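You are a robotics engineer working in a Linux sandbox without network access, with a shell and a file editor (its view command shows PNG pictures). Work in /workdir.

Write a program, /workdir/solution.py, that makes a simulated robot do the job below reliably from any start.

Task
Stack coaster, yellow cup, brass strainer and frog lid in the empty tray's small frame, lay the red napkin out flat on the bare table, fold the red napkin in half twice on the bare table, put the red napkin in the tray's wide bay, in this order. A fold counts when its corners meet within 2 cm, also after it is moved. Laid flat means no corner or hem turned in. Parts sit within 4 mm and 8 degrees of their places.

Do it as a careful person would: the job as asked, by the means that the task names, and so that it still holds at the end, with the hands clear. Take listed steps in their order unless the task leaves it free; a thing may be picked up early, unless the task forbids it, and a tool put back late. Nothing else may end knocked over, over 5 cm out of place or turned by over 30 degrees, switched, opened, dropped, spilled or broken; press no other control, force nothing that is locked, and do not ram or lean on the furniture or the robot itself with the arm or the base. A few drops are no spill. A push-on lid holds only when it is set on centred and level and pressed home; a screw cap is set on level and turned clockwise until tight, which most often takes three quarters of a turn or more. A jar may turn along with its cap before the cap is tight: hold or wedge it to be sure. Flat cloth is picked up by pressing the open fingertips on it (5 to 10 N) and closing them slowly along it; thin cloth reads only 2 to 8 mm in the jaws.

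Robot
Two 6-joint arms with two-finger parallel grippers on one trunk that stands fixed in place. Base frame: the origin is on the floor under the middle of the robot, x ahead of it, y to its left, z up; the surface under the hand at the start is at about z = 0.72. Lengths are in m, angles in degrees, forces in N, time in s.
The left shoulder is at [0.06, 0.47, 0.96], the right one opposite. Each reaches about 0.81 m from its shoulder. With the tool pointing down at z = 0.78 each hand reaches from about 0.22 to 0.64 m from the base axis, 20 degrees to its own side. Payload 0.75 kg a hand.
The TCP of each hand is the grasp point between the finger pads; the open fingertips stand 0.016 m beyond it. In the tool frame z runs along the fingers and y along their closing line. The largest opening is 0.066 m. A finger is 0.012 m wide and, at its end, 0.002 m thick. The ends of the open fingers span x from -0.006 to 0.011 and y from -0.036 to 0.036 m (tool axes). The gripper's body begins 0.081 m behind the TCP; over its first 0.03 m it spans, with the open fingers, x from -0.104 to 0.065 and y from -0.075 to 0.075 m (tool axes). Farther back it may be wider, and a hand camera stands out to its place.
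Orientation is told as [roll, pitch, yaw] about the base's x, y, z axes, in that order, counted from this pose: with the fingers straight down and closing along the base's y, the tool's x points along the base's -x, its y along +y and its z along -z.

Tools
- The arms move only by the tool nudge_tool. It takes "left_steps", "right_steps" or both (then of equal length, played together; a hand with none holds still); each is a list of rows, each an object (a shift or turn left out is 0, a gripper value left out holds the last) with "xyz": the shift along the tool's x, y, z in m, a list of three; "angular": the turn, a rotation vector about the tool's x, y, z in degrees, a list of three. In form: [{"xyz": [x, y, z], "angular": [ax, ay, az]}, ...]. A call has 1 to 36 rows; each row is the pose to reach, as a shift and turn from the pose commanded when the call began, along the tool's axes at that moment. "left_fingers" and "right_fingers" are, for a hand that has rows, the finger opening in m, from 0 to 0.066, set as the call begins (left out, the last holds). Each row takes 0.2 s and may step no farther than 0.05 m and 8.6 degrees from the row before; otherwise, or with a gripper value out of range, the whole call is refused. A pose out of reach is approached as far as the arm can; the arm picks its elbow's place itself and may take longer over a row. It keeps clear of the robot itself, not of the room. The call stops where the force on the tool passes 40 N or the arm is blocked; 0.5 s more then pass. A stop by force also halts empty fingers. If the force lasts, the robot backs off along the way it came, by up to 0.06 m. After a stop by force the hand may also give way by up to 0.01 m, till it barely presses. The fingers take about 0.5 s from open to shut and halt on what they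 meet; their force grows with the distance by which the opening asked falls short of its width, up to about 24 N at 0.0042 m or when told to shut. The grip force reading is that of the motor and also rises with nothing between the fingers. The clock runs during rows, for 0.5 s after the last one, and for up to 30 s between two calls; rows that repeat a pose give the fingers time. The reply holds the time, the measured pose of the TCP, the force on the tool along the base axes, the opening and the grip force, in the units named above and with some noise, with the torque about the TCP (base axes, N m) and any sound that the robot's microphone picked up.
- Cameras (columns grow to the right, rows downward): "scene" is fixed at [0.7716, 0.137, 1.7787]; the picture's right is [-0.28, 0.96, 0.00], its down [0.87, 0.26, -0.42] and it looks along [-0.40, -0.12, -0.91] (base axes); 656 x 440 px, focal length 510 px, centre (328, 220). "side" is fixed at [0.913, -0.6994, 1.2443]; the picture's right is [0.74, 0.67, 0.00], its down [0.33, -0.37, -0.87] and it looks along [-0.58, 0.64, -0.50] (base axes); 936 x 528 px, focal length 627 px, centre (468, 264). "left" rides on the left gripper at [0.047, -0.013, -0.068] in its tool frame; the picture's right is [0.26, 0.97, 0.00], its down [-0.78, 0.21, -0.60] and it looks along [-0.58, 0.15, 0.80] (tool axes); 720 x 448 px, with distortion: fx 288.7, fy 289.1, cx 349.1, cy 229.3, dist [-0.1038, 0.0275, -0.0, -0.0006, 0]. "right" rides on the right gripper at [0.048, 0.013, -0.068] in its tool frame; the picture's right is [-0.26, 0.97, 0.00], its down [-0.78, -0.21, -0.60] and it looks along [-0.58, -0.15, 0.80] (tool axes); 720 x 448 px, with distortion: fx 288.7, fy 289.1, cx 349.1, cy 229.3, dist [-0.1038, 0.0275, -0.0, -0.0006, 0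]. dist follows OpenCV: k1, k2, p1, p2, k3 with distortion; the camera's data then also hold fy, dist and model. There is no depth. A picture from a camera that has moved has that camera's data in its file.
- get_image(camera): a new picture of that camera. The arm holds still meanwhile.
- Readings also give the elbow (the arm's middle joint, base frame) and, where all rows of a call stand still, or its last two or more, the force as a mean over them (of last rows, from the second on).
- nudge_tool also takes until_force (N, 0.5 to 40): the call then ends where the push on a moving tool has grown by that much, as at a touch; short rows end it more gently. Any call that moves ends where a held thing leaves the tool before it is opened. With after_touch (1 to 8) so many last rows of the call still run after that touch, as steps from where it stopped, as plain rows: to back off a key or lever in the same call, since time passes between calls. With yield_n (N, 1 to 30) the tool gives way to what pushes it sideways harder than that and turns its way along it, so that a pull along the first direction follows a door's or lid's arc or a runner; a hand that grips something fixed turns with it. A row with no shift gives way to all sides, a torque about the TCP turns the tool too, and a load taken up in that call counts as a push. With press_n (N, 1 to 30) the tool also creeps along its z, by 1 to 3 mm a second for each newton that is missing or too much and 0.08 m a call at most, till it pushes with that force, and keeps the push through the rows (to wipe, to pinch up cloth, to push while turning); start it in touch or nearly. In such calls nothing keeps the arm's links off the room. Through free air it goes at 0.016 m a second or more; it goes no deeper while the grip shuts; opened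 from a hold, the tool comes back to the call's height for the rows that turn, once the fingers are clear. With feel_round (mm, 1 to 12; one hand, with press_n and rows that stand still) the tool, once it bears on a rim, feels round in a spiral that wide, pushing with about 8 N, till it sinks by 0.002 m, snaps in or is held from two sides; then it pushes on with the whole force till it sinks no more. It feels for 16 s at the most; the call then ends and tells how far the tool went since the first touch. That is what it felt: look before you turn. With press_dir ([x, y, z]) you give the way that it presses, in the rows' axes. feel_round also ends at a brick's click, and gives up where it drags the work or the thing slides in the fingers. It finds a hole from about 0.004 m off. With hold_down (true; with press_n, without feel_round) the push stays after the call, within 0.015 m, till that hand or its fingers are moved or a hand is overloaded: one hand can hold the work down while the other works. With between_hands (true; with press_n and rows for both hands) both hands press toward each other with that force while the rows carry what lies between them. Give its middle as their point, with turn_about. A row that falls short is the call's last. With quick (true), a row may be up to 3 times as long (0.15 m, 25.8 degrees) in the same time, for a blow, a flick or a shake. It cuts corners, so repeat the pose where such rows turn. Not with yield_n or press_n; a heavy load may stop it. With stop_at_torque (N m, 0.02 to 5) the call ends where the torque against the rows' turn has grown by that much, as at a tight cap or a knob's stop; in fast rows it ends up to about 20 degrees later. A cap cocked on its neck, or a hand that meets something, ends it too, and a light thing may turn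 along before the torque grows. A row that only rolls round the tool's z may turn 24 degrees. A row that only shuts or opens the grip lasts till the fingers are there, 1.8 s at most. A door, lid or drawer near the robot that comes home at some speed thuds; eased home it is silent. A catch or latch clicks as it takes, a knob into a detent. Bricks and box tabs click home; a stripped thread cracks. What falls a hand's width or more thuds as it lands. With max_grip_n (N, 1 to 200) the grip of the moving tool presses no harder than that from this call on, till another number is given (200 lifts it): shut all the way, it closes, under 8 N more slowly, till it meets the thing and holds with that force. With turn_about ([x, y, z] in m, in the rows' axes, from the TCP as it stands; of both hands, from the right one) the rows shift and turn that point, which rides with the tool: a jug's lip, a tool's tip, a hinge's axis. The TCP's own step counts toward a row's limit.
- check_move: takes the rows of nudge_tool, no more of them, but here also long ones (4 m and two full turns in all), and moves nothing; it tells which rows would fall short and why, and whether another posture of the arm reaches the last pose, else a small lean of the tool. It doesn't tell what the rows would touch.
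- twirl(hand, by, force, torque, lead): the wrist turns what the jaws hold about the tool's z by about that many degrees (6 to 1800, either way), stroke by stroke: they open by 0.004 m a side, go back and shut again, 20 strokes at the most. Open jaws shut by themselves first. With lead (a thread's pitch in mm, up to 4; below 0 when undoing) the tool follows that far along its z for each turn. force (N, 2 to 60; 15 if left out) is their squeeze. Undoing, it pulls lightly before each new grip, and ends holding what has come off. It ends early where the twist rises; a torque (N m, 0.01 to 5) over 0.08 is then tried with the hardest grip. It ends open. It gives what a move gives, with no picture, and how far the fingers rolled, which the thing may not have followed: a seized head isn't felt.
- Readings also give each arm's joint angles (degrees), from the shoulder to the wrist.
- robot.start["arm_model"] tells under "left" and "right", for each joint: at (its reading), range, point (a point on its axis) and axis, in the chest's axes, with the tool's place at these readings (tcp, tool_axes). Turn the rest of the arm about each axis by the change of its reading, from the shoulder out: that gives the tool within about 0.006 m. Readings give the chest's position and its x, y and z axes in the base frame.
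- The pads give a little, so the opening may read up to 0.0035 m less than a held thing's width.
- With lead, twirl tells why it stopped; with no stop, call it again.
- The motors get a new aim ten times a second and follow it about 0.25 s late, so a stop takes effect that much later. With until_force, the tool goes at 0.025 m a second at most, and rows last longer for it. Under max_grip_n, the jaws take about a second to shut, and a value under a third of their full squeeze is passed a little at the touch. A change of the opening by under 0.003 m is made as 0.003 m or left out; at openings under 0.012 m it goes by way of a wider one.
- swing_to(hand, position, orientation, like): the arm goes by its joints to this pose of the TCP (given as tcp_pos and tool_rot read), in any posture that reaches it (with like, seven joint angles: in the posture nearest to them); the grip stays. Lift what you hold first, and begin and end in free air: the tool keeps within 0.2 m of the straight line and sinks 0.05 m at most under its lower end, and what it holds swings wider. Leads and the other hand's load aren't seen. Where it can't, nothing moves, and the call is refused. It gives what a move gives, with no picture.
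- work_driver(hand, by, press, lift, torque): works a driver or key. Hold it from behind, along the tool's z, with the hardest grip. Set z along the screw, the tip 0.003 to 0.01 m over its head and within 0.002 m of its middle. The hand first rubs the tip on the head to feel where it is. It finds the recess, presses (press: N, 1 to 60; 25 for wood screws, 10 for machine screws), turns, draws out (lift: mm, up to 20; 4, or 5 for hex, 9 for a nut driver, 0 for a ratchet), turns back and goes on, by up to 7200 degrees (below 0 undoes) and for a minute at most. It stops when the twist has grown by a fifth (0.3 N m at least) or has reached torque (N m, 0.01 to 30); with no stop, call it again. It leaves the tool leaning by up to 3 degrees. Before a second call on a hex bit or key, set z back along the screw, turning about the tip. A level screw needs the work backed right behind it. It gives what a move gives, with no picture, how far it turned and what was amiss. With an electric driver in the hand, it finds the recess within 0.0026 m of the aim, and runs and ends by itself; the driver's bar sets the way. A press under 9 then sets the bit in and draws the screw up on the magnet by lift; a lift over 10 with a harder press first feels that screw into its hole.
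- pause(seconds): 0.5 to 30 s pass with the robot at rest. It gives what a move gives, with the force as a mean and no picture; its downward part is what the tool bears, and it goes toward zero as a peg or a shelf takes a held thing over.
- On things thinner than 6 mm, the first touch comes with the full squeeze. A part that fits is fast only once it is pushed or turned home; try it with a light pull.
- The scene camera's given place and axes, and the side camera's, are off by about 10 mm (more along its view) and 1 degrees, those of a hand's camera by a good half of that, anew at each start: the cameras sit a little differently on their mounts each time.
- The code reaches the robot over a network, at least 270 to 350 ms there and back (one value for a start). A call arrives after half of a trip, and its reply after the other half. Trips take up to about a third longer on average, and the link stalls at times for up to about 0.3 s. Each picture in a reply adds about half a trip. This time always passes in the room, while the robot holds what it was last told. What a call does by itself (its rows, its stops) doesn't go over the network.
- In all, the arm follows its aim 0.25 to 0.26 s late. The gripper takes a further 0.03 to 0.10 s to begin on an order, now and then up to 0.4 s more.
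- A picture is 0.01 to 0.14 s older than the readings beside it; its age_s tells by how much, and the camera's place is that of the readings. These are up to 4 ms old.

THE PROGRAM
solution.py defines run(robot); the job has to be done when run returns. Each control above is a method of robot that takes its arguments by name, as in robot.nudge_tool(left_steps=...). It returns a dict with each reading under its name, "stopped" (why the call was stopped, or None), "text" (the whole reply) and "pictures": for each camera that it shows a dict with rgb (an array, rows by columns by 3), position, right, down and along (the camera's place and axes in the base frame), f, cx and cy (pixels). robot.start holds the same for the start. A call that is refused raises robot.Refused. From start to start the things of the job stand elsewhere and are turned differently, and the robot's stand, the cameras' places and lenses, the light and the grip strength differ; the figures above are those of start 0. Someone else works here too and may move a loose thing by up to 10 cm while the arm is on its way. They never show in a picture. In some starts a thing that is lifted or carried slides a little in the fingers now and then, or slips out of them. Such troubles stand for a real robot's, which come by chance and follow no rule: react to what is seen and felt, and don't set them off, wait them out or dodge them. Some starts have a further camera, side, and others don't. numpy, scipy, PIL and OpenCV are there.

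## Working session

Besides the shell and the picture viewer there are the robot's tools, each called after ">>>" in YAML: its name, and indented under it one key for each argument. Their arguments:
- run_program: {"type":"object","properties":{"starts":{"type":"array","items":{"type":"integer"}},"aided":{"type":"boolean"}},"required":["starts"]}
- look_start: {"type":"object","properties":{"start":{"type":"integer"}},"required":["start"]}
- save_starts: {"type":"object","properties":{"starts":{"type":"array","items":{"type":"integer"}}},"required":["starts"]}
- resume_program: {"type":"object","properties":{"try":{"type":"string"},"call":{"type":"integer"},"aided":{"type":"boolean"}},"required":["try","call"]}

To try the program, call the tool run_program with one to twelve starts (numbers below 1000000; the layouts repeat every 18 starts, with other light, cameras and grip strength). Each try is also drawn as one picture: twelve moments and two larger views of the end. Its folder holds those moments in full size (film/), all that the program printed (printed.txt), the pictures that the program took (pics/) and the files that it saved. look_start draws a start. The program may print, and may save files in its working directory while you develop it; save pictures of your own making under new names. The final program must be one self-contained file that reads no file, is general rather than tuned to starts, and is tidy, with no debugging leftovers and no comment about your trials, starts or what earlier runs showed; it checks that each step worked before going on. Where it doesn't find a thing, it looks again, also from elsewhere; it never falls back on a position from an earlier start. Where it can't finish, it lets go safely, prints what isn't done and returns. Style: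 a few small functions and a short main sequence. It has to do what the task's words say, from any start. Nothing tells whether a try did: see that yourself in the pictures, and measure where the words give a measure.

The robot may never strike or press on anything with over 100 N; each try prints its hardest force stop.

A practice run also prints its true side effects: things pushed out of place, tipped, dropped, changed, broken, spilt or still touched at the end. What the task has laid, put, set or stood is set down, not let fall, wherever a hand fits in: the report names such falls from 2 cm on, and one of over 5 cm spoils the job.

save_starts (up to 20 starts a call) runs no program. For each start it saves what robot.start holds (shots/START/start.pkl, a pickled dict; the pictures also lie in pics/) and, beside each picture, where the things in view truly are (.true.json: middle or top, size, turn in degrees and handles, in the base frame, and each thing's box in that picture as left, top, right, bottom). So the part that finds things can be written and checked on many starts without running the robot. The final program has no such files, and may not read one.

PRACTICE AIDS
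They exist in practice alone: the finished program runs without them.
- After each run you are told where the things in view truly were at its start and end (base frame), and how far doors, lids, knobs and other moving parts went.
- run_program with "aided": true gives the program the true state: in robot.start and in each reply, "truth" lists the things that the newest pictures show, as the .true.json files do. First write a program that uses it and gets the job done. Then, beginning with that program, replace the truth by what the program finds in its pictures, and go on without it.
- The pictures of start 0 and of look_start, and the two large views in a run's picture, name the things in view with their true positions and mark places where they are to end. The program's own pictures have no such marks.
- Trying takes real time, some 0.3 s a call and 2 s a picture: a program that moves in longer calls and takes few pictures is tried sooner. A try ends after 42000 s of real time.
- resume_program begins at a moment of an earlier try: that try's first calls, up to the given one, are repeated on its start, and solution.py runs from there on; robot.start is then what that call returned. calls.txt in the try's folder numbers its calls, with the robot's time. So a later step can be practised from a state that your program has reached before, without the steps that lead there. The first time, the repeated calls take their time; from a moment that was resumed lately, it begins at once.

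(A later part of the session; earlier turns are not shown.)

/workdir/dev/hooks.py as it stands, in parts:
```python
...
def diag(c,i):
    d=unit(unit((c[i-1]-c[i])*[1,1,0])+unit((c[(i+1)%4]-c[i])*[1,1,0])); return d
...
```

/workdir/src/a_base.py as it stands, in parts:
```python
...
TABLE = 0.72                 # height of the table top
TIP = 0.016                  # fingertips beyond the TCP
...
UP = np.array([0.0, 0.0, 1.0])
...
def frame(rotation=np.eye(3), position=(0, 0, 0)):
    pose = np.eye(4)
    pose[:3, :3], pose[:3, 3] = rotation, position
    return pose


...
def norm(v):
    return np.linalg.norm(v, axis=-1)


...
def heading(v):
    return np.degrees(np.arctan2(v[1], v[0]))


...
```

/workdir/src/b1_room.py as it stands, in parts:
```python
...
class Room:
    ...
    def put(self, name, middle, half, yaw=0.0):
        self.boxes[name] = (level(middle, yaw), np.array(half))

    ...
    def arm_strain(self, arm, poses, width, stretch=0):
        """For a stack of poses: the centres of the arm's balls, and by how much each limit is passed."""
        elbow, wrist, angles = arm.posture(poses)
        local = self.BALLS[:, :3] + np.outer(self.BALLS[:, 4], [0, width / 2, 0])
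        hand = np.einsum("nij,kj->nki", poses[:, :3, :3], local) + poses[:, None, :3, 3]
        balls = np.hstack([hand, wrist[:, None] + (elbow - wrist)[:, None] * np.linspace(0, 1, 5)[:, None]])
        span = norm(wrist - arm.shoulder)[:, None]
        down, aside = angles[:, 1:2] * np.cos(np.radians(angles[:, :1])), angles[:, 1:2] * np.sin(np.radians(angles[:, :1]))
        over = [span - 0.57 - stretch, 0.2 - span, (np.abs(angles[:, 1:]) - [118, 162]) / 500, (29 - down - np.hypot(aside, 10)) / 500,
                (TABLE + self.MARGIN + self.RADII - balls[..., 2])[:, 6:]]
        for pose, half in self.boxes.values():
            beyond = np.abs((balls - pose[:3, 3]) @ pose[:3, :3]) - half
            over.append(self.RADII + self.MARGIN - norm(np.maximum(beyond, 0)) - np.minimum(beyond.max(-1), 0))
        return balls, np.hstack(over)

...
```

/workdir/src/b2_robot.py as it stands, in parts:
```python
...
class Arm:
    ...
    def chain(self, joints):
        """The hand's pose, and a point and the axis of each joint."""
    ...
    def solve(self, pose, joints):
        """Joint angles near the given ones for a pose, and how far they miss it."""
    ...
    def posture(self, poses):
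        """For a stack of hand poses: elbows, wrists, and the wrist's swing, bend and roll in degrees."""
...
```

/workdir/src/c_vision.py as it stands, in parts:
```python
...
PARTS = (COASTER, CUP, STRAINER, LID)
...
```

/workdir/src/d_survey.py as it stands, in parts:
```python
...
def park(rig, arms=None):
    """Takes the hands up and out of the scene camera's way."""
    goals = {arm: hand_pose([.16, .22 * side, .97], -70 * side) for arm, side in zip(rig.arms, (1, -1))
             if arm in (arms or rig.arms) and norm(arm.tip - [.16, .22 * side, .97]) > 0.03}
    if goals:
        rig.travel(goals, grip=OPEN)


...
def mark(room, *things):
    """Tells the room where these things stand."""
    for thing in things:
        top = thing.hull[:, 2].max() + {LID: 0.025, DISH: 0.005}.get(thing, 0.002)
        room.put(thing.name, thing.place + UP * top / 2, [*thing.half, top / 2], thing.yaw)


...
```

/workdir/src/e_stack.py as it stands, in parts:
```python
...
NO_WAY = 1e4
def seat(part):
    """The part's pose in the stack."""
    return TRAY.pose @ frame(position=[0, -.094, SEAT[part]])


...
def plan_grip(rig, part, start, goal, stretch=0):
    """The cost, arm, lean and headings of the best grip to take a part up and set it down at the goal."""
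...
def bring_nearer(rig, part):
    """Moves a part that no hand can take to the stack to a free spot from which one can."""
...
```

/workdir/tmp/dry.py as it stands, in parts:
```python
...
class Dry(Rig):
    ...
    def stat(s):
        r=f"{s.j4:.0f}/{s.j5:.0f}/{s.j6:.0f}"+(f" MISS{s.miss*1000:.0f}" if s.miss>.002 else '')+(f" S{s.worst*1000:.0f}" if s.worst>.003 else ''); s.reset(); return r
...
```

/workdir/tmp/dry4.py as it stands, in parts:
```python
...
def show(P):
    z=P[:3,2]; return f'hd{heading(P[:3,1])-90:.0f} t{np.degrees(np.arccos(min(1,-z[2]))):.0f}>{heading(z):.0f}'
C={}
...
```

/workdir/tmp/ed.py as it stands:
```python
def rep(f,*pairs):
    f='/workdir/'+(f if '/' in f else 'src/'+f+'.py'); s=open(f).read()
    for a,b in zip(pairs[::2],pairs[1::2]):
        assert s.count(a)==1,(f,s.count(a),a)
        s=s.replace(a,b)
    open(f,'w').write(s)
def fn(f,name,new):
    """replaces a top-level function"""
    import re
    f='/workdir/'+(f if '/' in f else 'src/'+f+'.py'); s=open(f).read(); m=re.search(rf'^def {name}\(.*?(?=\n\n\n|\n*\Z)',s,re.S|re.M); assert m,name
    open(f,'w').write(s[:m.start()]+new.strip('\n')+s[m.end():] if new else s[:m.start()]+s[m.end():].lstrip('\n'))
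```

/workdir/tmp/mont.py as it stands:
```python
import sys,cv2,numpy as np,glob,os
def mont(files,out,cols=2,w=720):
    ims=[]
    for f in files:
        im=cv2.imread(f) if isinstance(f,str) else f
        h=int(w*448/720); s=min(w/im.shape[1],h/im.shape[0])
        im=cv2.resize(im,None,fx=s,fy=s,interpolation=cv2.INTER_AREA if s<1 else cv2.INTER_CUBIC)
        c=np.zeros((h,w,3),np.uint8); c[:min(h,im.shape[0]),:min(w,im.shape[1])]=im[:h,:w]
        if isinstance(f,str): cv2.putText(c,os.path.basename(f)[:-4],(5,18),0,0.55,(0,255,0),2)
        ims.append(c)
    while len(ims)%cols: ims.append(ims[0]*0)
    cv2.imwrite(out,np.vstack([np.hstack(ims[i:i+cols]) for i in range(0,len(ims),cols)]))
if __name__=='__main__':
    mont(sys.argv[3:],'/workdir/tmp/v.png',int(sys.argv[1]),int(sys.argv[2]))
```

View /workdir/tmp/v.png

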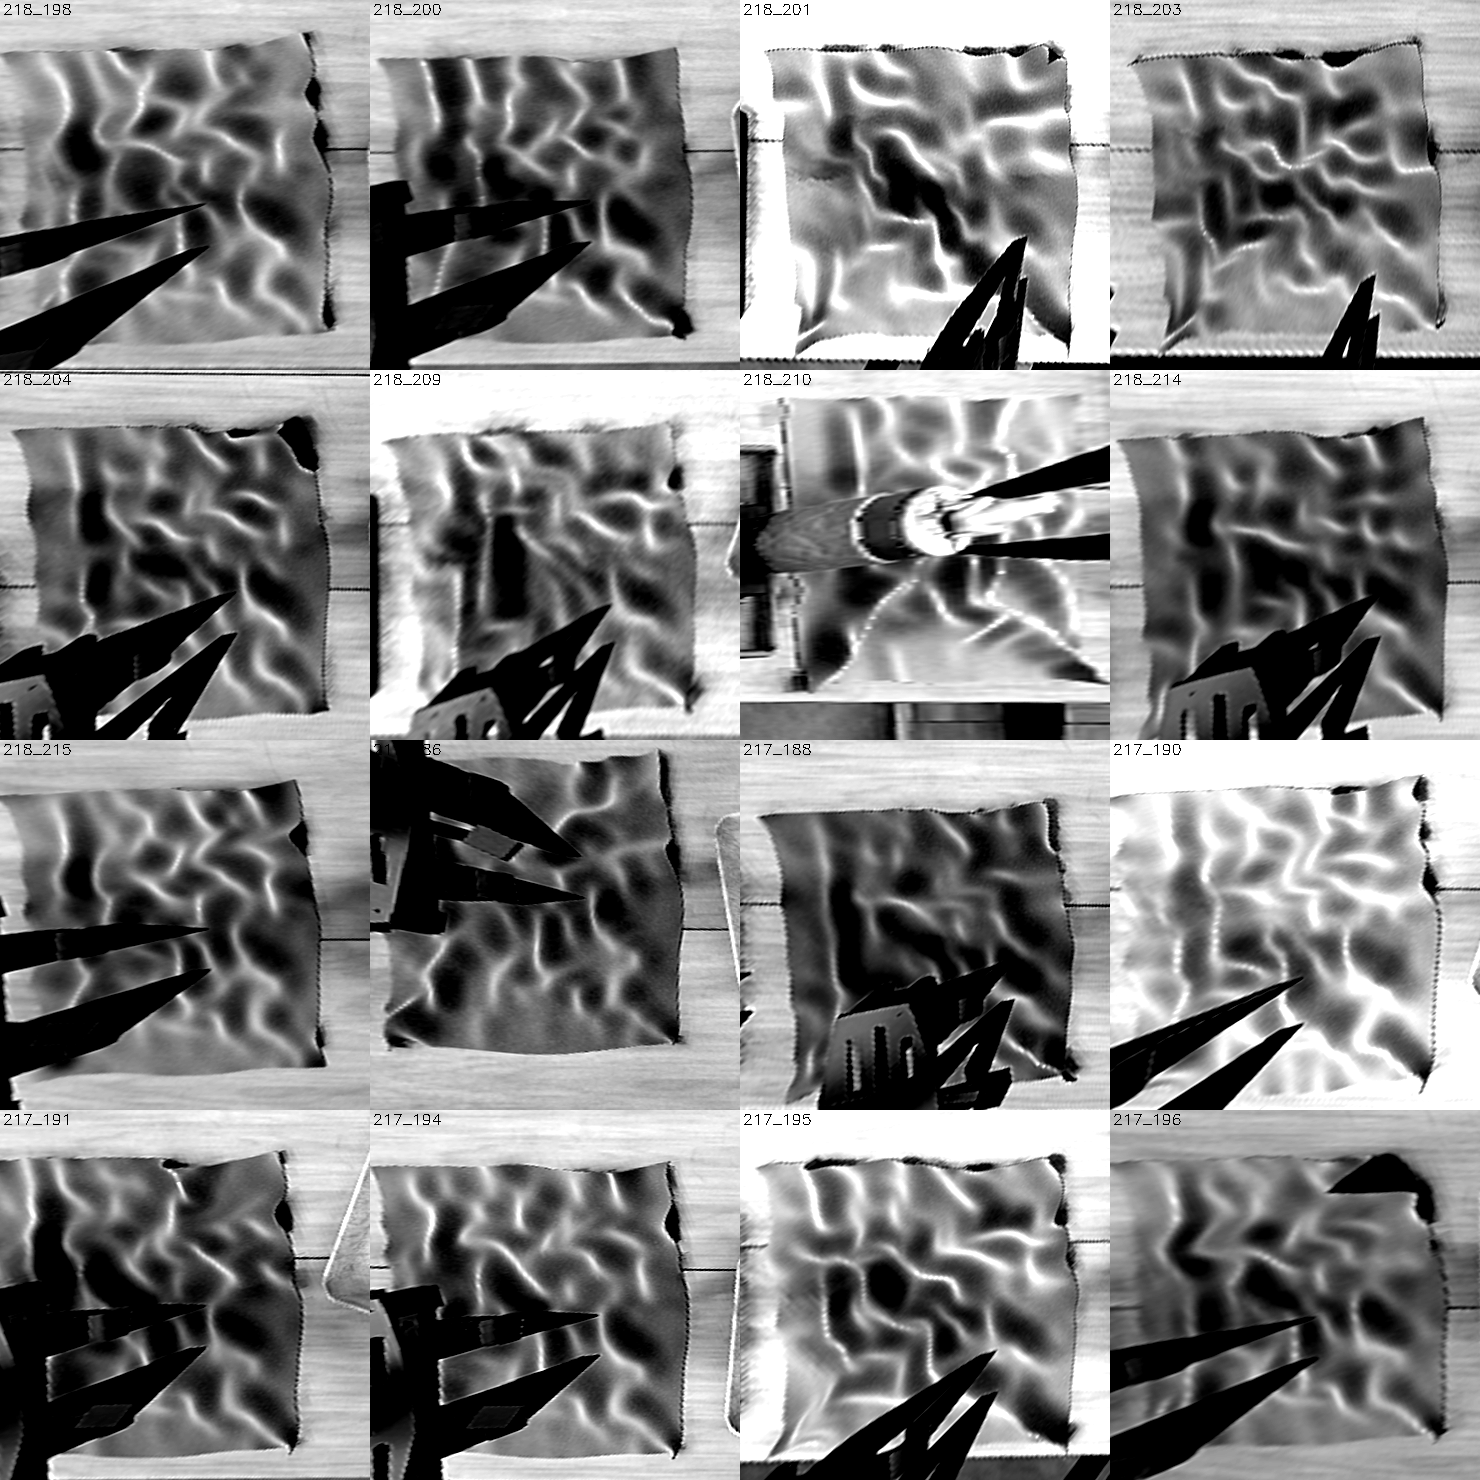

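```bash
cd /workdir; grep -n -i -B2 -A32 "^def rake\|^def draw_near\|^def pull" src/e_stack.py | head -90; grep -n "^def " src/e_stack.py src/d_survey.py; grep -E "^#(5[0-9]|6[0-9]|7[0-9]) |RES" runs/218_start207/dev.txt | cut -c1-200 | head -60
```

```text
src/e_stack.py:13:def seat(part):
src/e_stack.py:18:def grip_pose(part, place, yaw, lean):
src/e_stack.py:23:def easiest(rig, arm, part, pose, lean, slack=0, stretch=0):
src/e_stack.py:35:def plan_grip(rig, part, start, goal, stretch=0):
src/e_stack.py:46:def find_again(rig, part):
src/e_stack.py:57:def still_there(part, view):
src/e_stack.py:64:def holds(arm):
src/e_stack.py:68:def take(rig, arm, part, yaw, lean):
src/e_stack.py:86:def in_hand(rig, arm, part):
src/e_stack.py:93:def carry(rig, arm, part, end):
src/e_stack.py:107:def set_down(rig, arm, part, goal, yaw):
src/e_stack.py:132:def drag(rig, part, goal):
src/e_stack.py:149:def bring_nearer(rig, part):
src/e_stack.py:169:def shift(rig, part, goal, arm, lean, taken, put):
src/e_stack.py:174:def seated(rig, arm, part, within):
src/e_stack.py:195:def stack(rig, part):
src/d_survey.py:5:def park(rig, arms=None):
src/d_survey.py:13:def find_crate(view):
src/d_survey.py:25:def find_edge(view):
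src/d_survey.py:32:def mark(room, *things):
src/d_survey.py:39:def furnish(room, scene, over_tray, margin):
src/d_survey.py:48:def find_parts(view, parts, low, high):
src/d_survey.py:59:def lookouts(rig, scene):
src/d_survey.py:69:def first_look(rig):
src/d_survey.py:82:def locate_parts(rig, scene):
src/d_survey.py:94:def tour(rig):
src/d_survey.py:112:def fingertips(arm, views):
src/d_survey.py:129:def sighting(thing, view):
src/d_survey.py:138:def calibrate(rig, views):
src/d_survey.py:152:def survey(rig):
src/d_survey.py:166:def look_over(rig):
RES P {'lay': 6, 'pics': 0, 'tilt': 6, 'dt': 0}
#50 t=146.4 rt=138 24 {'left_fingers': 0.066} l:[0.1667, 0.2257, 0.9891][0.2, 2.0, -69.2] F[3.3, -6.5, 0.4] w0.066  
#51 pic {'camera': 'scene'}
#52 t=156.9 rt=148 27 {'left_fingers': 0.066} l:[0.6146, 0.1878, 0.7971][48.9, -36.1, -40.7] F[-7.5, 6.3, 4.3] w0.066  
#53 t=158.1 rt=149 1 {'left_fingers': 0.066} l:[0.6146, 0.188, 0.7711][48.9, -36.2, -40.8] F[-8.4, 5.8, 4.5] w0.066  
#54 pic {'camera': 'left'}
#55 t=162.0 rt=151 12 {'left_fingers': 0.0} l:[0.6845, 0.1944, 0.7705][49.3, -39.2, -41.2] F[-9.8, 7.1, 4.9] w0.0  
#56 t=163.2 rt=152 4 {'press_n': 4, 'press_dir': [0.6558333707875189, -0.5662614768660702, 0.49922993658126896]} l:[0.6847, 0.1943, 0.7697][49.3, -39.5, -41.2] F[-7.9, 5.5, 5.0] w0.0  ['left_mean forc
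#57 t=169.0 rt=155 24 {'press_n': 4, 'press_dir': [0.6607365878818949, -0.5630231802846885, 0.4964192380400932]} l:[0.5352, 0.1296, 0.7359][5.1, -28.7, -22.2] F[12.0, -0.4, 0.4] w0.0  
#58 t=170.7 rt=156 4 {} l:[0.5128, 0.1076, 0.764][4.6, -27.6, -24.3] F[7.9, -6.5, -6.0] w0.0  
#59 t=176.4 rt=159 24 {'left_fingers': 0.066} l:[0.1683, 0.2288, 0.9891][0.1, 2.0, -69.1] F[3.8, -5.3, 0.6] w0.066  
#60 pic {'camera': 'scene'}
#61 t=186.6 rt=168 27 {'left_fingers': 0.066} l:[0.6153, 0.182, 0.7996][49.2, -36.5, -41.3] F[-8.1, 5.9, 4.5] w0.066  
#62 t=187.8 rt=169 1 {'left_fingers': 0.066} l:[0.6144, 0.1825, 0.7739][49.2, -36.5, -41.4] F[-8.5, 6.8, 5.1] w0.066  
#63 pic {'camera': 'left'}
#64 t=191.7 rt=171 12 {'left_fingers': 0.0} l:[0.6848, 0.1945, 0.7679][49.0, -38.7, -41.7] F[-8.1, 4.4, 3.6] w0.0  
#65 t=193.0 rt=172 4 {'press_n': 4, 'press_dir': [0.6495448465529995, -0.5678830497436297, 0.5055693168402481]} l:[0.6855, 0.1938, 0.7688][49.1, -39.3, -41.8] F[2.6, -2.3, 1.9] w0.0  ['left_mean force
#66 t=198.7 rt=176 24 {'press_n': 4, 'press_dir': [0.6567785043851766, -0.5639129278780859, 0.5006437914820625]} l:[0.5352, 0.1281, 0.7359][5.2, -28.3, -22.1] F[10.2, -2.0, -0.7] w0.0  
#67 t=200.4 rt=177 4 {} l:[0.5138, 0.1093, 0.7666][4.8, -27.7, -24.3] F[7.4, -7.6, -5.9] w0.0  
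#68 t=206.1 rt=180 24 {'left_fingers': 0.066} l:[0.1686, 0.2262, 0.9903][-0.1, 2.0, -69.0] F[4.2, -5.8, 0.3] w0.0658  
#69 pic {'camera': 'scene'}
#70 t=216.4 rt=189 27 {'left_fingers': 0.066} l:[0.6143, 0.1841, 0.7987][49.1, -36.1, -41.3] F[-7.6, 6.6, 2.9] w0.0658  
#71 t=217.5 rt=190 1 {'left_fingers': 0.066} l:[0.6153, 0.1839, 0.7711][49.2, -36.1, -41.5] F[-8.6, 6.2, 4.0] w0.0658  
#72 pic {'camera': 'left'}
#73 t=221.3 rt=193 12 {'left_fingers': 0.0} l:[0.6856, 0.1956, 0.7719][49.5, -39.0, -41.6] F[-11.1, 8.1, 4.8] w0.0  
#74 t=222.8 rt=194 4 {'press_n': 4, 'press_dir': [0.6501782750566222, -0.5715255490537358, 0.5006263650899954]} l:[0.6856, 0.196, 0.7701][49.6, -39.3, -41.5] F[-3.9, 3.0, 4.4] w0.0  ['left_mean force:
#75 t=228.8 rt=197 25 {'press_n': 4, 'press_dir': [0.6570698406881555, -0.5680498976445385, 0.4955588141119792]} l:[0.5362, 0.1304, 0.7361][5.0, -28.8, -21.9] F[11.1, -1.9, -0.5] w0.0  
#76 t=230.4 rt=198 4 {} l:[0.513, 0.1067, 0.763][4.6, -27.5, -24.7] F[7.6, -7.7, -7.0] w0.0  
#77 t=236.2 rt=201 24 {'left_fingers': 0.066} l:[0.1677, 0.2265, 0.9944][0.1, 2.1, -68.8] F[3.0, -5.8, 0.4] w0.066  
#78 pic {'camera': 'scene'}
#79 t=246.5 rt=211 27 {'left_fingers': 0.066} l:[0.6156, 0.1857, 0.7931][48.9, -35.9, -41.3] F[-8.0, 6.1, 3.5] w0.066  
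RES Trouble the coaster does not sit in its place
```

View /workdir/runs/218_start207/film.png

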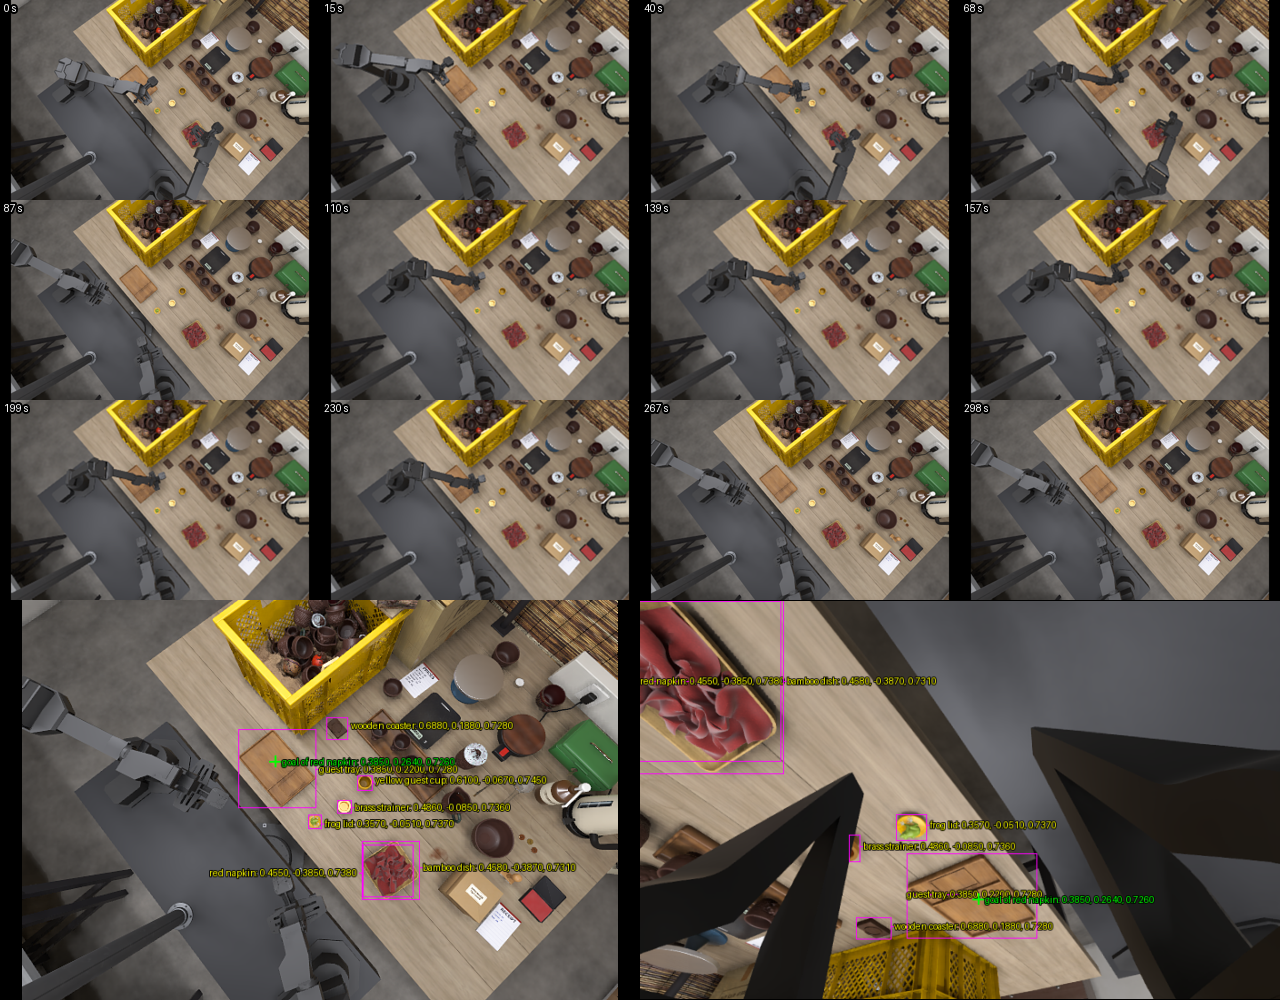

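```bash
cd /workdir; sed -n 1,66p src/e_stack.py; sed -n 130,215p src/e_stack.py; sed -n 160,190p src/d_survey.py; grep -A12 -m1 -n "'left_fingers': 0.0}" runs/217_start189/dev.txt | cut -c1-220; grep -B8 -A6 -m2 -n "'left_fingers': 0.0}" runs/218_start207/dev.txt | cut -c1-330 | tail -32
```

```text
# ---------------------------------------------------------------- the stack

# Height of the fingertips over a part's foot when it is held, and of its foot over the table in the stack.
GRIP = {COASTER: .0038, CUP: .031, STRAINER: .0235, LID: .0035}
SEAT = {COASTER: .006, CUP: .020, STRAINER: .048, LID: .0735}
# How much of a part's outline shows clearly when it sits in its place.
CLEARLY = {COASTER: .62, CUP: .65, STRAINER: .55, LID: .5}
NO_WAY = 1e4


def seat(part):
    """The part's pose in the stack."""
    return TRAY.pose @ frame(position=[0, -.094, SEAT[part]])


def grip_pose(part, place, yaw, lean):
    sine = np.sin(np.radians(lean))
    return hand_pose(place + UP * (GRIP[part] + .007 * abs(sine)) + toward(yaw) * .006 * sine, yaw, lean)


def easiest(rig, arm, part, pose, lean, slack=0, stretch=0):
    """The heading at which the arm grips a part in this pose most easily, and what that costs."""
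    outward = heading(pose[:3, 3] - arm.shoulder)
    turns = np.arange(-90, 91, 10) if part.round else np.add.outer([0, 180], [-slack, 0, slack]).ravel()
    yaws = outward + wrap(turns + (0 if part.round else heading(pose[:3, 0]) - outward))
    poses = [shifted(grip_pose(part, pose[:3, 3], yaw, lean), UP * rise) for yaw in yaws for rise in (0, .05)]
    over = rig.room.arm_strain(arm, np.array(poses), OPEN, stretch)[1].reshape(len(yaws), -1).max(1)
    costs = 3000 * np.maximum(over + .012, 0) + np.abs(yaws - outward) / 10 + NO_WAY * (over > .003)
    costs += 0 if part.round else 2 * np.abs(wrap(turns, 180))
    return costs.min(), yaws[costs.argmin()]


def plan_grip(rig, part, start, goal, stretch=0):
    """The cost, arm, lean and headings of the best grip to take a part up and set it down at the goal."""
    plans = []
    for arm in rig.arms:
        for lean in range(-40, 56 if part is CUP else 46, 5):
            cost, taken = easiest(rig, arm, part, start, lean, 9, stretch)
            more, put = easiest(rig, arm, part, goal, lean)
            plans.append((cost + more + abs(lean - 5) + 20 * (arm is rig.right), arm, lean, taken, put))
    return min(plans, key=lambda plan: plan[0])


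def find_again(rig, part):
    """Looks for a part that is not where it was, first with the scene camera, then with the hands'."""
    for view in lookouts(rig, look_over(rig)):
        for pose in find_parts(view, [part], DISH.place - [.25, .1, 0], TRAY.place + [.38, .2, 0]).values():
            stacked = norm((pose - seat(part))[:2, 3]) < .03
            part.put(shifted(pose, UP * (SEAT[part] if stacked else .007) * (rig.room.top_near(pose[:3, 3], 0) > TABLE)))
            if part.fit([view]) > 0.3:
                return
    raise Trouble(f"cannot find the {part.name}")


def still_there(part, view):
    """Refines a part's place in a picture. False if it is not to be seen near where it was."""
    before = part.pose
    part.put(before, part.LYING / 6)
    return part.fit([view]) > 0.25 and norm(part.place - before[:3, 3]) < 0.012


def holds(arm):
    return 0.046 < arm.width < 0.059



def drag(rig, part, goal):
    """Draws a flat part over the table with shut fingertips."""
    arm = rig.left
    touch = unit(at_height(arm.shoulder - part.place, -TABLE)) * .01 + UP * part.hull[:, 2].max()
    outward, places = heading(part.place - arm.shoulder), np.linspace(part.place, goal[:3, 3], 5)
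    way, strain = min((rig.ease([{arm: hand_pose(place + touch, outward + side, 30)} for place in places], HELD, 0)
                       for side in (0, 45, 90)), key=lambda way: max(way[1], .002))
    if strain > Room.MARGIN:
        raise Trouble(f"cannot reach the {part.name}")
    rig.travel({arm: way[0][arm] @ frame(position=[.01, 0, -.07])}, grip=OPEN)
    if still_there(part, rig.look(arm)):
        rig.move(lifted(way[0], .02), lifted(way[0], .003), grip=0, speed=0.04)
        rig.press(arm, 4, 4)
        rig.move(*[lifted(station, arm.tip[2] - way[0][arm][2, 3]) for station in way[1:]], speed=0.04, **arm.pressing(4))
        rig.steer(lifted(now([arm]), .04), speed=0.08)


def bring_nearer(rig, part):
    """Moves a part that no hand can take to the stack to a free spot from which one can."""
    options = []
    for way in range(90, 300, 30):
        for distance in np.arange(.025, .23, .025):
            goal = shifted(part.pose, toward(way) * distance)
            if max(rig.room.top_near(point, .012) for point in apply(goal, part.hull[4::9])) == TABLE:
                cost, *plan = plan_grip(rig, part, part.pose, goal, .018) if part.round else [0]
                options.append((cost + plan_grip(rig, part, goal, seat(part))[0] + 200 * distance, goal, plan))
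            elif not part.round:
                break
    cost, goal, plan = min(options, key=lambda option: option[0], default=(NO_WAY, None, None))
    if cost >= NO_WAY:
        raise Trouble(f"cannot reach the {part.name}")
    if part.round:
        shift(rig, part, goal, *plan)
    else:
        drag(rig, part, goal)


def shift(rig, part, goal, arm, lean, taken, put):
    park(rig, [other for other in rig.arms if other is not arm])
    return take(rig, arm, part, taken, lean) and set_down(rig, arm, part, goal, put)


def seated(rig, arm, part, within):
    """Measures a part on the stack from two sides, and tells whether it sits in its place."""
    goal, views = seat(part), []
    outward = heading(goal[:3, 3] - arm.shoulder)
    for side in (-45, 35):
        rig.travel({arm: aimed(goal[:3, 3] + UP * part.height, outward + side, 0, .085)}, over=0)
        views.append(rig.look(arm))
    TRAY.put(TRAY.pose, TRAY.LYING / 4)
    TRAY.fit([view.without(part) for view in views])
    shape, sway = BORE if part is STRAINER else part, .12 if part is CUP else .005
    shape.put(seat(part), np.array([.003, .003, .001, sway, sway, .03]))
    clear = shape.fit(views, (8, 5, 4, 3)) > CLEARLY[part]
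    good = clear and norm(shape.error[:2]) < within and norm(shape.error[3:5]) < .056 and abs(shape.error[5]) < .02
    guesses = [(2 * good, shape.pose)]
    for by in [] if good else [0 * UP] + [toward(way) * far for way in range(0, 360, 60) for far in (.007, .015)]:
        shape.put(shifted(seat(part), by), part.LOOSE * [1, 1, .3, 1, 1, 2])
        guesses.append((shape.fit(views), shape.pose))
    part.put(max(guesses, key=lambda guess: guess[0])[1])
    return good


def stack(rig, part):
    """Puts one part on the stack."""
    mark(rig.room, *PARTS)
    del rig.room.boxes[part.name]
    for attempt in range(8):
        cost, *plan = plan_grip(rig, part, part.pose, seat(part))
        if cost >= NO_WAY:
            bring_nearer(rig, part)
        if cost >= NO_WAY or not shift(rig, part, seat(part), *plan):
            find_again(rig, part)
        elif seated(rig, plan[0], part, .0028 + .0002 * attempt):
            return mark(rig.room, part)
    raise Trouble(f"the {part.name} does not sit in its place")
        locate_parts(rig, views[0])
        if calibrate(rig, views[:1] + tour(rig)) > 0.45:
            return furnish(rig.room, *views, 0.003)
    raise Trouble("the cameras do not agree on where the things are")


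def look_over(rig):
    """A scene picture with the hands out of the way. Finds the tray and the dish again if they have moved."""
    park(rig)
    view = rig.look()
    for thing in (TRAY, DISH):
        pose, score = thing.spot(view, thing.place - .12, thing.place + .12, cell=0.004)
        if score > 0.45 and norm(pose[:3, 3] - thing.place) > .015:
            thing.put(pose)
            thing.fit([view])
            mark(rig.room, thing)
    return view
60:#28 t=70.3 rt=92 12 {'left_fingers': 0.0} l:[0.6811, 0.1927, 0.7648][50.1, -36.9, -43.6] F[-9.6, 5.5, 5.0] w0.0  
61-   miss l [ 4.  -5.9 19.6]
62-#29 t=71.6 rt=93 4 {'press_n': 4, 'press_dir': [0.6192154755307547, -0.598002370586034, 0.508886391679621]} l:[0.6817, 0.1923, 0.7657][50.2, -37.3, -43.7] F[-3.6, 1.9, 3.1] w0.0  ['left_mean force: [-5.08, 3.33, 3.75]
63-#30 t=77.2 rt=97 24 {'press_n': 4, 'press_dir': [0.6237963289862843, -0.5959672953725232, 0.5056689853941954]} l:[0.5372, 0.1293, 0.7361][5.1, -28.8, -22.0] F[10.4, -2.6, 2.0] w0.0  
64-   miss l [  6.3  14.7 -35.2]
65-   ease 0.0 ['hd-22 t31>-16']
66-#31 t=78.8 rt=98 4 {} l:[0.5137, 0.1064, 0.7625][4.7, -27.4, -24.5] F[7.5, -7.5, -6.4] w0.0  
67-   miss l [-23.9 -22.8 -13.6]
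68-   ease 0.0 ['hd-70 t0>0', 'hd70 t0>0']
69-#32 t=84.6 rt=102 24 {'left_fingers': 0.066, 'right_fingers': 0.066} l:[0.1677, 0.2311, 0.989][0.0, 1.8, -68.7] F[2.1, -3.5, -0.8] w0.0655 r:[0.155, -0.2125, 0.9873][-1.8, -2.7, 72.4] F[0.6, 1.2, -4.4] w0.0659  
70-   miss l [3.1 2.7 2.4]
71-   miss r [-0.6 -2.4  0.8]
72-#33 pic {'camera': 'scene'}
52-#25 pic {'camera': 'right'}
53-   ease 0.2 ['hd-23 t31>-19']
54-   ease 1.9 ['hd20 t32>21']
55-   ease 0.2 ['hd57 t29>31']
56-   ease 0.0 ['hd-8 t58>17']
57-#26 t=68.1 rt=82 24 {'left_fingers': 0.066} l:[0.6169, 0.1863, 0.7762][47.9, -37.5, -39.9] F[-8.1, 6.6, 4.1] w0.066  
58-   miss l [-1.7  1.3 -2.1]
59-#27 pic {'camera': 'left'}
60:#28 t=72.0 rt=85 12 {'left_fingers': 0.0} l:[0.6837, 0.1927, 0.7688][48.7, -39.5, -41.1] F[-11.3, 6.1, 4.1] w0.0  
61-   miss l [ 4.4 -5.6 23.6]
62-#29 t=73.3 rt=86 4 {'press_n': 4, 'press_dir': [0.6584704346982841, -0.5589143294910133, 0.5040153359947132]} l:[0.6845, 0.1925, 0.7699][48.8, -40.1, -41.1] F[-4.1, 1.8, 3.8] w0.0  ['left_mean force: [-6.42, 4.6, 4.33]', 'left hand out of reach, approached as far as the arm can: row 2 (row 2: joint 2 at its end (1 is at the s
63-#30 t=79.0 rt=90 24 {'press_n': 4, 'press_dir': [0.6654576834966575, -0.5549925423922739, 0.49914862452402065]} l:[0.5356, 0.1284, 0.7361][4.9, -28.3, -22.0] F[10.1, -1.1, 0.6] w0.0  
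64-   miss l [  2.8  13.7 -39.2]
65-   ease 0.0 ['hd-21 t31>-16']
66-#31 t=80.7 rt=91 4 {} l:[0.5139, 0.107, 0.7645][4.5, -27.4, -24.1] F[6.6, -7.1, -6.9] w0.0  
--
73-   ease 0.3 ['hd-23 t31>-19']
74-   ease 2.1 ['hd20 t32>21']
75-   ease 0.3 ['hd57 t29>31']
76-   ease 0.0 ['hd-9 t59>17']
77-#34 t=96.6 rt=103 27 {'left_fingers': 0.066} l:[0.5851, 0.1854, 0.8605][44.4, -33.7, -41.9] F[-6.8, 6.4, 2.8] w0.0657  
78-#35 t=98.5 rt=104 5 {'left_fingers': 0.066} l:[0.6164, 0.1831, 0.7716][49.0, -36.4, -41.2] F[-8.6, 6.4, 3.8] w0.0657  
79-   miss l [-1.9 -2.4 -6.6]
80-#36 pic {'camera': 'left'}
81:#37 t=102.4 rt=107 12 {'left_fingers': 0.0} l:[0.6845, 0.1941, 0.7701][49.3, -39.2, -41.4] F[-10.2, 6.4, 4.2] w0.0  
82-   miss l [ 5.7 -5.1 25.7]
83-#38 t=103.8 rt=108 4 {'press_n': 4, 'press_dir': [0.6553199093291525, -0.5665378160589964, 0.499590551764076]} l:[0.6853, 0.1937, 0.7712][49.4, -39.8, -41.4] F[-2.6, 1.6, 3.9] w0.0  ['left_mean force: [-6.16, 3.71, 4.34]', 'left hand out of reach, approached as far as the arm can: row 2 (row 2: joint 2 at its end (1 is at the
84-#39 t=109.5 rt=112 24 {'press_n': 4, 'press_dir': [0.6627936329195567, -0.5623497984381622, 0.4944363501582932]} l:[0.5339, 0.1298, 0.7361][4.9, -28.3, -22.1] F[10.9, -2.3, 0.9] w0.0  
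85-   miss l [  1.4  14.2 -41.8]
86-   ease 0.0 ['hd-21 t31>-16']
87-#40 t=111.2 rt=113 4 {} l:[0.5117, 0.1092, 0.7652][4.7, -27.2, -24.7] F[7.9, -7.5, -6.1] w0.0  
```

```bash
cd /workdir; grep -m1 "joint 2 at" runs/218_start207/dev.txt | cut -c200-700; grep -h -o "joint [0-9] at its end" runs/21[5-8]*/dev.txt | sort | uniq -c; grep -l "joint 2 at its end" runs/21[5-8]*/dev.txt; cat > tmp/q1.py <<'EOF'
import sys; sys.path.insert(0,'tmp')
from dry import *
r=Dry(9); a=r.left
print(np.degrees(a.limits),np.degrees(a.zero))
for j in (a.limits[1][1],):
    q=a.zero.copy(); q[1]=j; _,p,_=a.chain(q); print(p[2]-a.shoulder)
P=frame(Rotation.from_euler('xyz',[48.8,-40.1,-41.1],degrees=True).as_matrix()@np.diag([-1.,1,-1]),[.6845,.1925,.7699])@frame(position=UP*TIP)
print(np.degrees(a.solve(P,a.joints)[0])); e,w,_=a.posture(P[None]); print(e-a.shoulder,norm(w-a.shoulder))
EOF
python3 tmp/q1.py
```

```text
 [-6.42, 4.6, 4.33]', 'left hand out of reach, approached as far as the arm can: row 2 (row 2: joint 2 at its end (1 is at the shoulder); short by 0.0 m and 0.0 degrees)', 'right_mean force: [-3.05, -0.92, 0.24]']
     11 joint 2 at its end
runs/217_start189/dev.txt
runs/218_start207/dev.txt
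[[-175.  175.]
 [-104.   70.]
 [   2.  178.]
 [-175.  175.]
 [-105.  126.]
 [-175.  175.]] [48.12 36.29 57.46 -0.03 87.3  47.82]
[ 0.202 -0.225  0.047]
[ 35.99   70.     46.467 -72.03   48.43   58.39 ]
[[ 0.245 -0.178  0.046]] [0.577]
```

```bash
cd /workdir; cat > tmp/q2.py <<'EOF'
import sys; sys.path.insert(0,'tmp')
import lib
from dry import *
lib.still_there=still_there; lib.in_hand=in_hand
def show(P):
    z=P[:3,2]; return f'hd{heading(P[:3,1])-90:.0f} t{np.degrees(np.arccos(min(1,-z[2]))):.0f}>{heading(z):.0f}'
_p=Dry.press
def press(s,a,*k,**kk):
    if k==(4,4): o.append('DRAG '+show(a.pose)+' j2 %.1f'%np.degrees(a.joints[1])+' '+s.stat())
Dry.press=press
for n in map(int,sys.argv[1:] or range(18)):
    r=Dry(n); o=[]
    try:
        park(r); mark(r.room,*PARTS)
        for p in PARTS:
            del r.room.boxes[p.name]; c,*plan=plan_grip(r,p,p.pose,seat(p))
            if c>=NO_WAY:
                lib.shift=lambda r,p,g,*pl:o.append(f'near {pl[0].side[0]}{pl[1]}'); bring_nearer(r,p)
            else: o.append(f'{plan[0].side[0]}{plan[1]}:{c:.0f}')
            p.put(seat(p)); mark(r.room,p)
    except Trouble as e: o.append(str(e))
    print(n,*o)
EOF
python3 tmp/q2.py > tmp/o1.txt; cd tmp; python3 - <<'EOF'
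from ed import *
rep('b1_room','''                (TABLE + self.MARGIN + self.RADII - balls[..., 2])[:, 6:]]''','''                (arm.shoulder[2] + .054 - elbow[:, 2:]) / 3, (TABLE + self.MARGIN + self.RADII - balls[..., 2])[:, 6:]]''')
EOF
cd ..; python3 tmp/q2.py > tmp/o2.txt; paste -d'|' tmp/o1.txt tmp/o2.txt
```

```text
0 l-10:78 l20:18 l5:0 l5:3|0 l-10:78 l20:18 l5:0 l5:3
1 l45:142 l10:5 l5:0 l5:3|1 l45:142 l10:5 l5:0 l5:3
2 DRAG hd-10 t36>-4 j2 63.7 21/25/61 l35:35 l10:5 l5:9|2 DRAG hd-10 t36>-4 j2 63.7 21/25/61 l35:35 l10:5 l5:9
3 l-25:66 l20:18 l35:34 l5:2|3 l-25:66 l20:18 l35:34 l5:2
4 l5:20 l25:24 l10:5 l5:3|4 l5:20 l25:24 l10:5 l5:3
5 l-5:37 l25:25 l5:0 l5:2|5 l-5:37 l25:25 l5:0 l5:2
6 DRAG hd-3 t43>15 j2 37.3 95/31/112 l15:17 l5:0 l5:3|6 DRAG hd-3 t43>15 j2 37.3 95/31/112 l15:17 l5:0 l5:3
7 l20:61 l25:24 l15:10 l5:3|7 l20:61 l25:24 l15:10 l5:3
8 l45:101 l30:29 l5:0 l10:12|8 l40:106 l30:29 l5:0 l10:12
9 DRAG hd-6 t53>18 j2 68.1 70/39/71 r40:58 r40:59 l15:14|9 DRAG hd-6 t53>18 j2 68.1 70/39/71 r40:58 r40:59 l15:14
10 DRAG hd-27 t21>-1 j2 57.5 17/48/56 l25:23 l35:35 l15:14|10 DRAG hd-27 t21>-1 j2 57.5 17/48/56 l25:23 l35:35 l15:14
11 l0:26 l20:21 l5:0 l5:2|11 l0:26 l20:21 l5:0 l5:2
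12 l-25:74 l25:23 l5:0 l10:6|12 l-25:74 l25:23 l5:0 l10:6
13 l5:21 l20:19 l5:0 l5:5|13 l5:21 l20:19 l5:0 l5:5
14 l-20:42 l15:14 l5:0 l5:2|14 l-20:42 l15:14 l5:0 l5:2
15 DRAG hd-2 t37>22 j2 48.2 56/30/63 l35:34 l5:0 l20:17|15 DRAG hd-2 t37>22 j2 48.2 56/30/63 l35:34 l5:0 l20:17
16 DRAG hd-24 t29>3 j2 36.6 51/23/55 l35:37 l5:0 l5:4|16 DRAG hd-24 t29>3 j2 36.6 51/23/55 l35:37 l5:0 l5:4
17 l5:19 l5:0 l5:0 l5:3|17 l5:19 l5:0 l5:0 l5:3
```

```bash
cd /workdir; for s in 205 212; do grep -E "^RES" runs/218_start$s/dev.txt | grep -E "overview|heap|hem|close|sweep|straight|pulled|spread" | sed 's/, /,/g' | cut -c1-150 | head -24; grep -n -i -E "stopp|STOP" runs/218_start$s/dev.txt | cut -c1-300; done; python3 tmp/ov.py 218 '205 212' '1 2 3 4' 370
```

```text
RES  overview 0.0199 [156,161] -36 0.79 [130,139,139,133] (0.31,0.766)
RES  overview 0.0193 [155,159] -38 0.79 [128,137,138,129] (0.31,0.766)
RES heap [[202,116,1],[50,-23,1],[213,-84,1],[185,46,1]] (0.33,0.755)
RES  overview 0.0219 [175,202] -30 0.62 [65,199,174,180] (0.33,0.755)
RES  hem [(1,5),(2,5)] [[202,115],[50,-24],[213,-85],[185,45]]
RES  close r (2,[-2,-2,2],123,125,90)
RES  sweep True r 0.0021 hd-252 t25>108 [0,0,-1] [[15,-3,-3]]
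RES  pulled -40 (1,[-8,9,2],8,88) [207,94] [[203,83],[59,-87],[233,-193],[238,-20]]
RES  pulled -40 (1,[-16,14,2],11,98) [190,119] [[221,20],[84,-143],[237,-250],[243,-109]]
RES  pulled -40 (1,[-15,15,2],3,94) [202,123] [[215,-7],[88,-189],[254,-298],[264,-120]]
RES  straight ([26,-154],12,3,94) [202] 0.0021
RES  close l (1,[-12,15,2],3,21,96)
RES  overview 0.035 [214,235] -32 0.7 [107,204,207,228] (0.5,0.757)
RES  overview 0.034 [210,232] -32 0.7 [112,196,206,221] (0.5,0.757)
RES heap [[215,-7,1],[88,-189,1],[251,-295,5],[264,-120,3]] (0.5,0.757)
RES  overview 0.0349 [213,235] -32 0.7 [112,200,210,226] (0.5,0.757)
RES  overview 0.034 [210,232] -32 0.7 [111,197,205,223] (0.5,0.757)
RES heap [[215,-7,1],[88,-189,1],[251,-295,5],[264,-120,3]] (0.5,0.757)
RES  overview 0.0349 [213,235] -32 0.7 [112,200,208,227] (0.5,0.757)
RES  overview 0.0339 [210,232] -32 0.7 [111,196,206,223] (0.5,0.757)
RES heap [[215,-7,1],[88,-189,1],[251,-295,5],[264,-120,3]] (0.5,0.757)
RES  overview 0.0349 [214,235] -32 0.69 [111,200,208,228] (0.5,0.757)
RES  overview 0.0339 [210,232] -32 0.7 [111,196,206,223] (0.5,0.757)
RES heap [[215,-7,1],[88,-189,1],[251,-295,5],[264,-120,3]] (0.5,0.757)
174:#84 t=151.6 rt=157 1 {'left_fingers': 0.0612} l:[0.3908, 0.2301, 0.7467][0.6, -3.2, 3.8] F[0.6, 0.1, -0.7] w0.0544 stopped in row 1 (left hand): the force on the tool passed its limit at 40 N (the readings are from after the stop); the commanded pose is now the measured one ['left_mean force: [-
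RES  overview 0.0207 [156,161] -7 0.83 [133,146,147,135] (0.31,0.766)
RES  overview 0.0202 [154,158] -9 0.83 [131,146,145,135] (0.31,0.766)
RES heap [[81,153,4],[30,-2,1],[125,-78,1],[224,85,7]] (0.39,0.761)
RES  overview 0.0273 [152,256] -24 0.7 [130,207,119,200] (0.39,0.761)
RES  hem [(0,4),(1,3)] [[81,152],[30,-3],[125,-79],[224,84]]
RES  close r (1,[1,-2,2],30,31,85)
RES  sweep True r 0.0018 hd30 t20>30 [2,0,-1] [[18,4,-10]]
RES  pulled -78 (0,[2,1,2],12,85) [45,161] [[15,79],[126,-101],[123,-81],[225,91]]
RES  pulled -40 (0,[2,-1,2],11,82) [91,240] [[14,59],[205,-100],[123,-81],[226,93]]
RES  straight ([-69,-98],-26,11,82) [91] 0.0018
RES  close l (0,[-1,-1,2],11,10,79)
RES  sweep True l 0.0018 hd11 t35>11 [-2,-2,-1] [[-2,-1,-18]]
RES  spread [252. 262. 272. 252.] [363. 371.] [29,23,1,2] (0.9,0.749) 0.121 [0.0017,0.0018]
RES  overview 0.0693 [273,282] 0 0.9 [264,254,270,266] (0.92,0.743)
RES  overview 0.0693 [273,282] 0 0.9 [266,252,270,266] (0.92,0.743)
RES  overview 0.0402 [155,314] 5 0.82 [154,281,118,268] (0.56,0.736)
RES  overview 0.0402 [156,314] 5 0.82 [154,280,120,268] (0.56,0.736)
RES  overview 0.0402 [156,315] 5 0.82 [154,279,118,268] (0.56,0.736)
RES  overview 0.0199 [149,173] -2 0.77 [119,109,146,148] (0.29,0.754)
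RES  overview 0.0199 [149,173] -2 0.77 [119,109,146,146] (0.29,0.754)
RES  overview 0.0199 [150,172] -2 0.77 [115,111,148,146] (0.29,0.754)
RES  overview 0.0199 [150,174] -3 0.76 [117,109,146,146] (0.29,0.754)
RES  overview 0.0223 [171,184] -7 0.71 [135,127,155,136] (0.32,0.754)
RES  overview 0.0178 [130,177] 0 0.77 [114,144,103,148] (0.29,0.781)
352:#169 t=331.4 rt=411 2 {'press_n': 6, 'press_dir': [0.3456826552571952, -0.005007194502556629, 0.9383381212854719], 'right_fingers': 0.0} r:[0.3381, 0.0742, 0.7357][0.1, -18.0, 29.6] F[-3.3, -5.4, 0.5] w0.0277 stopped in row 1 (right hand): the force on the tool passed its limit at 42 N (the read
```

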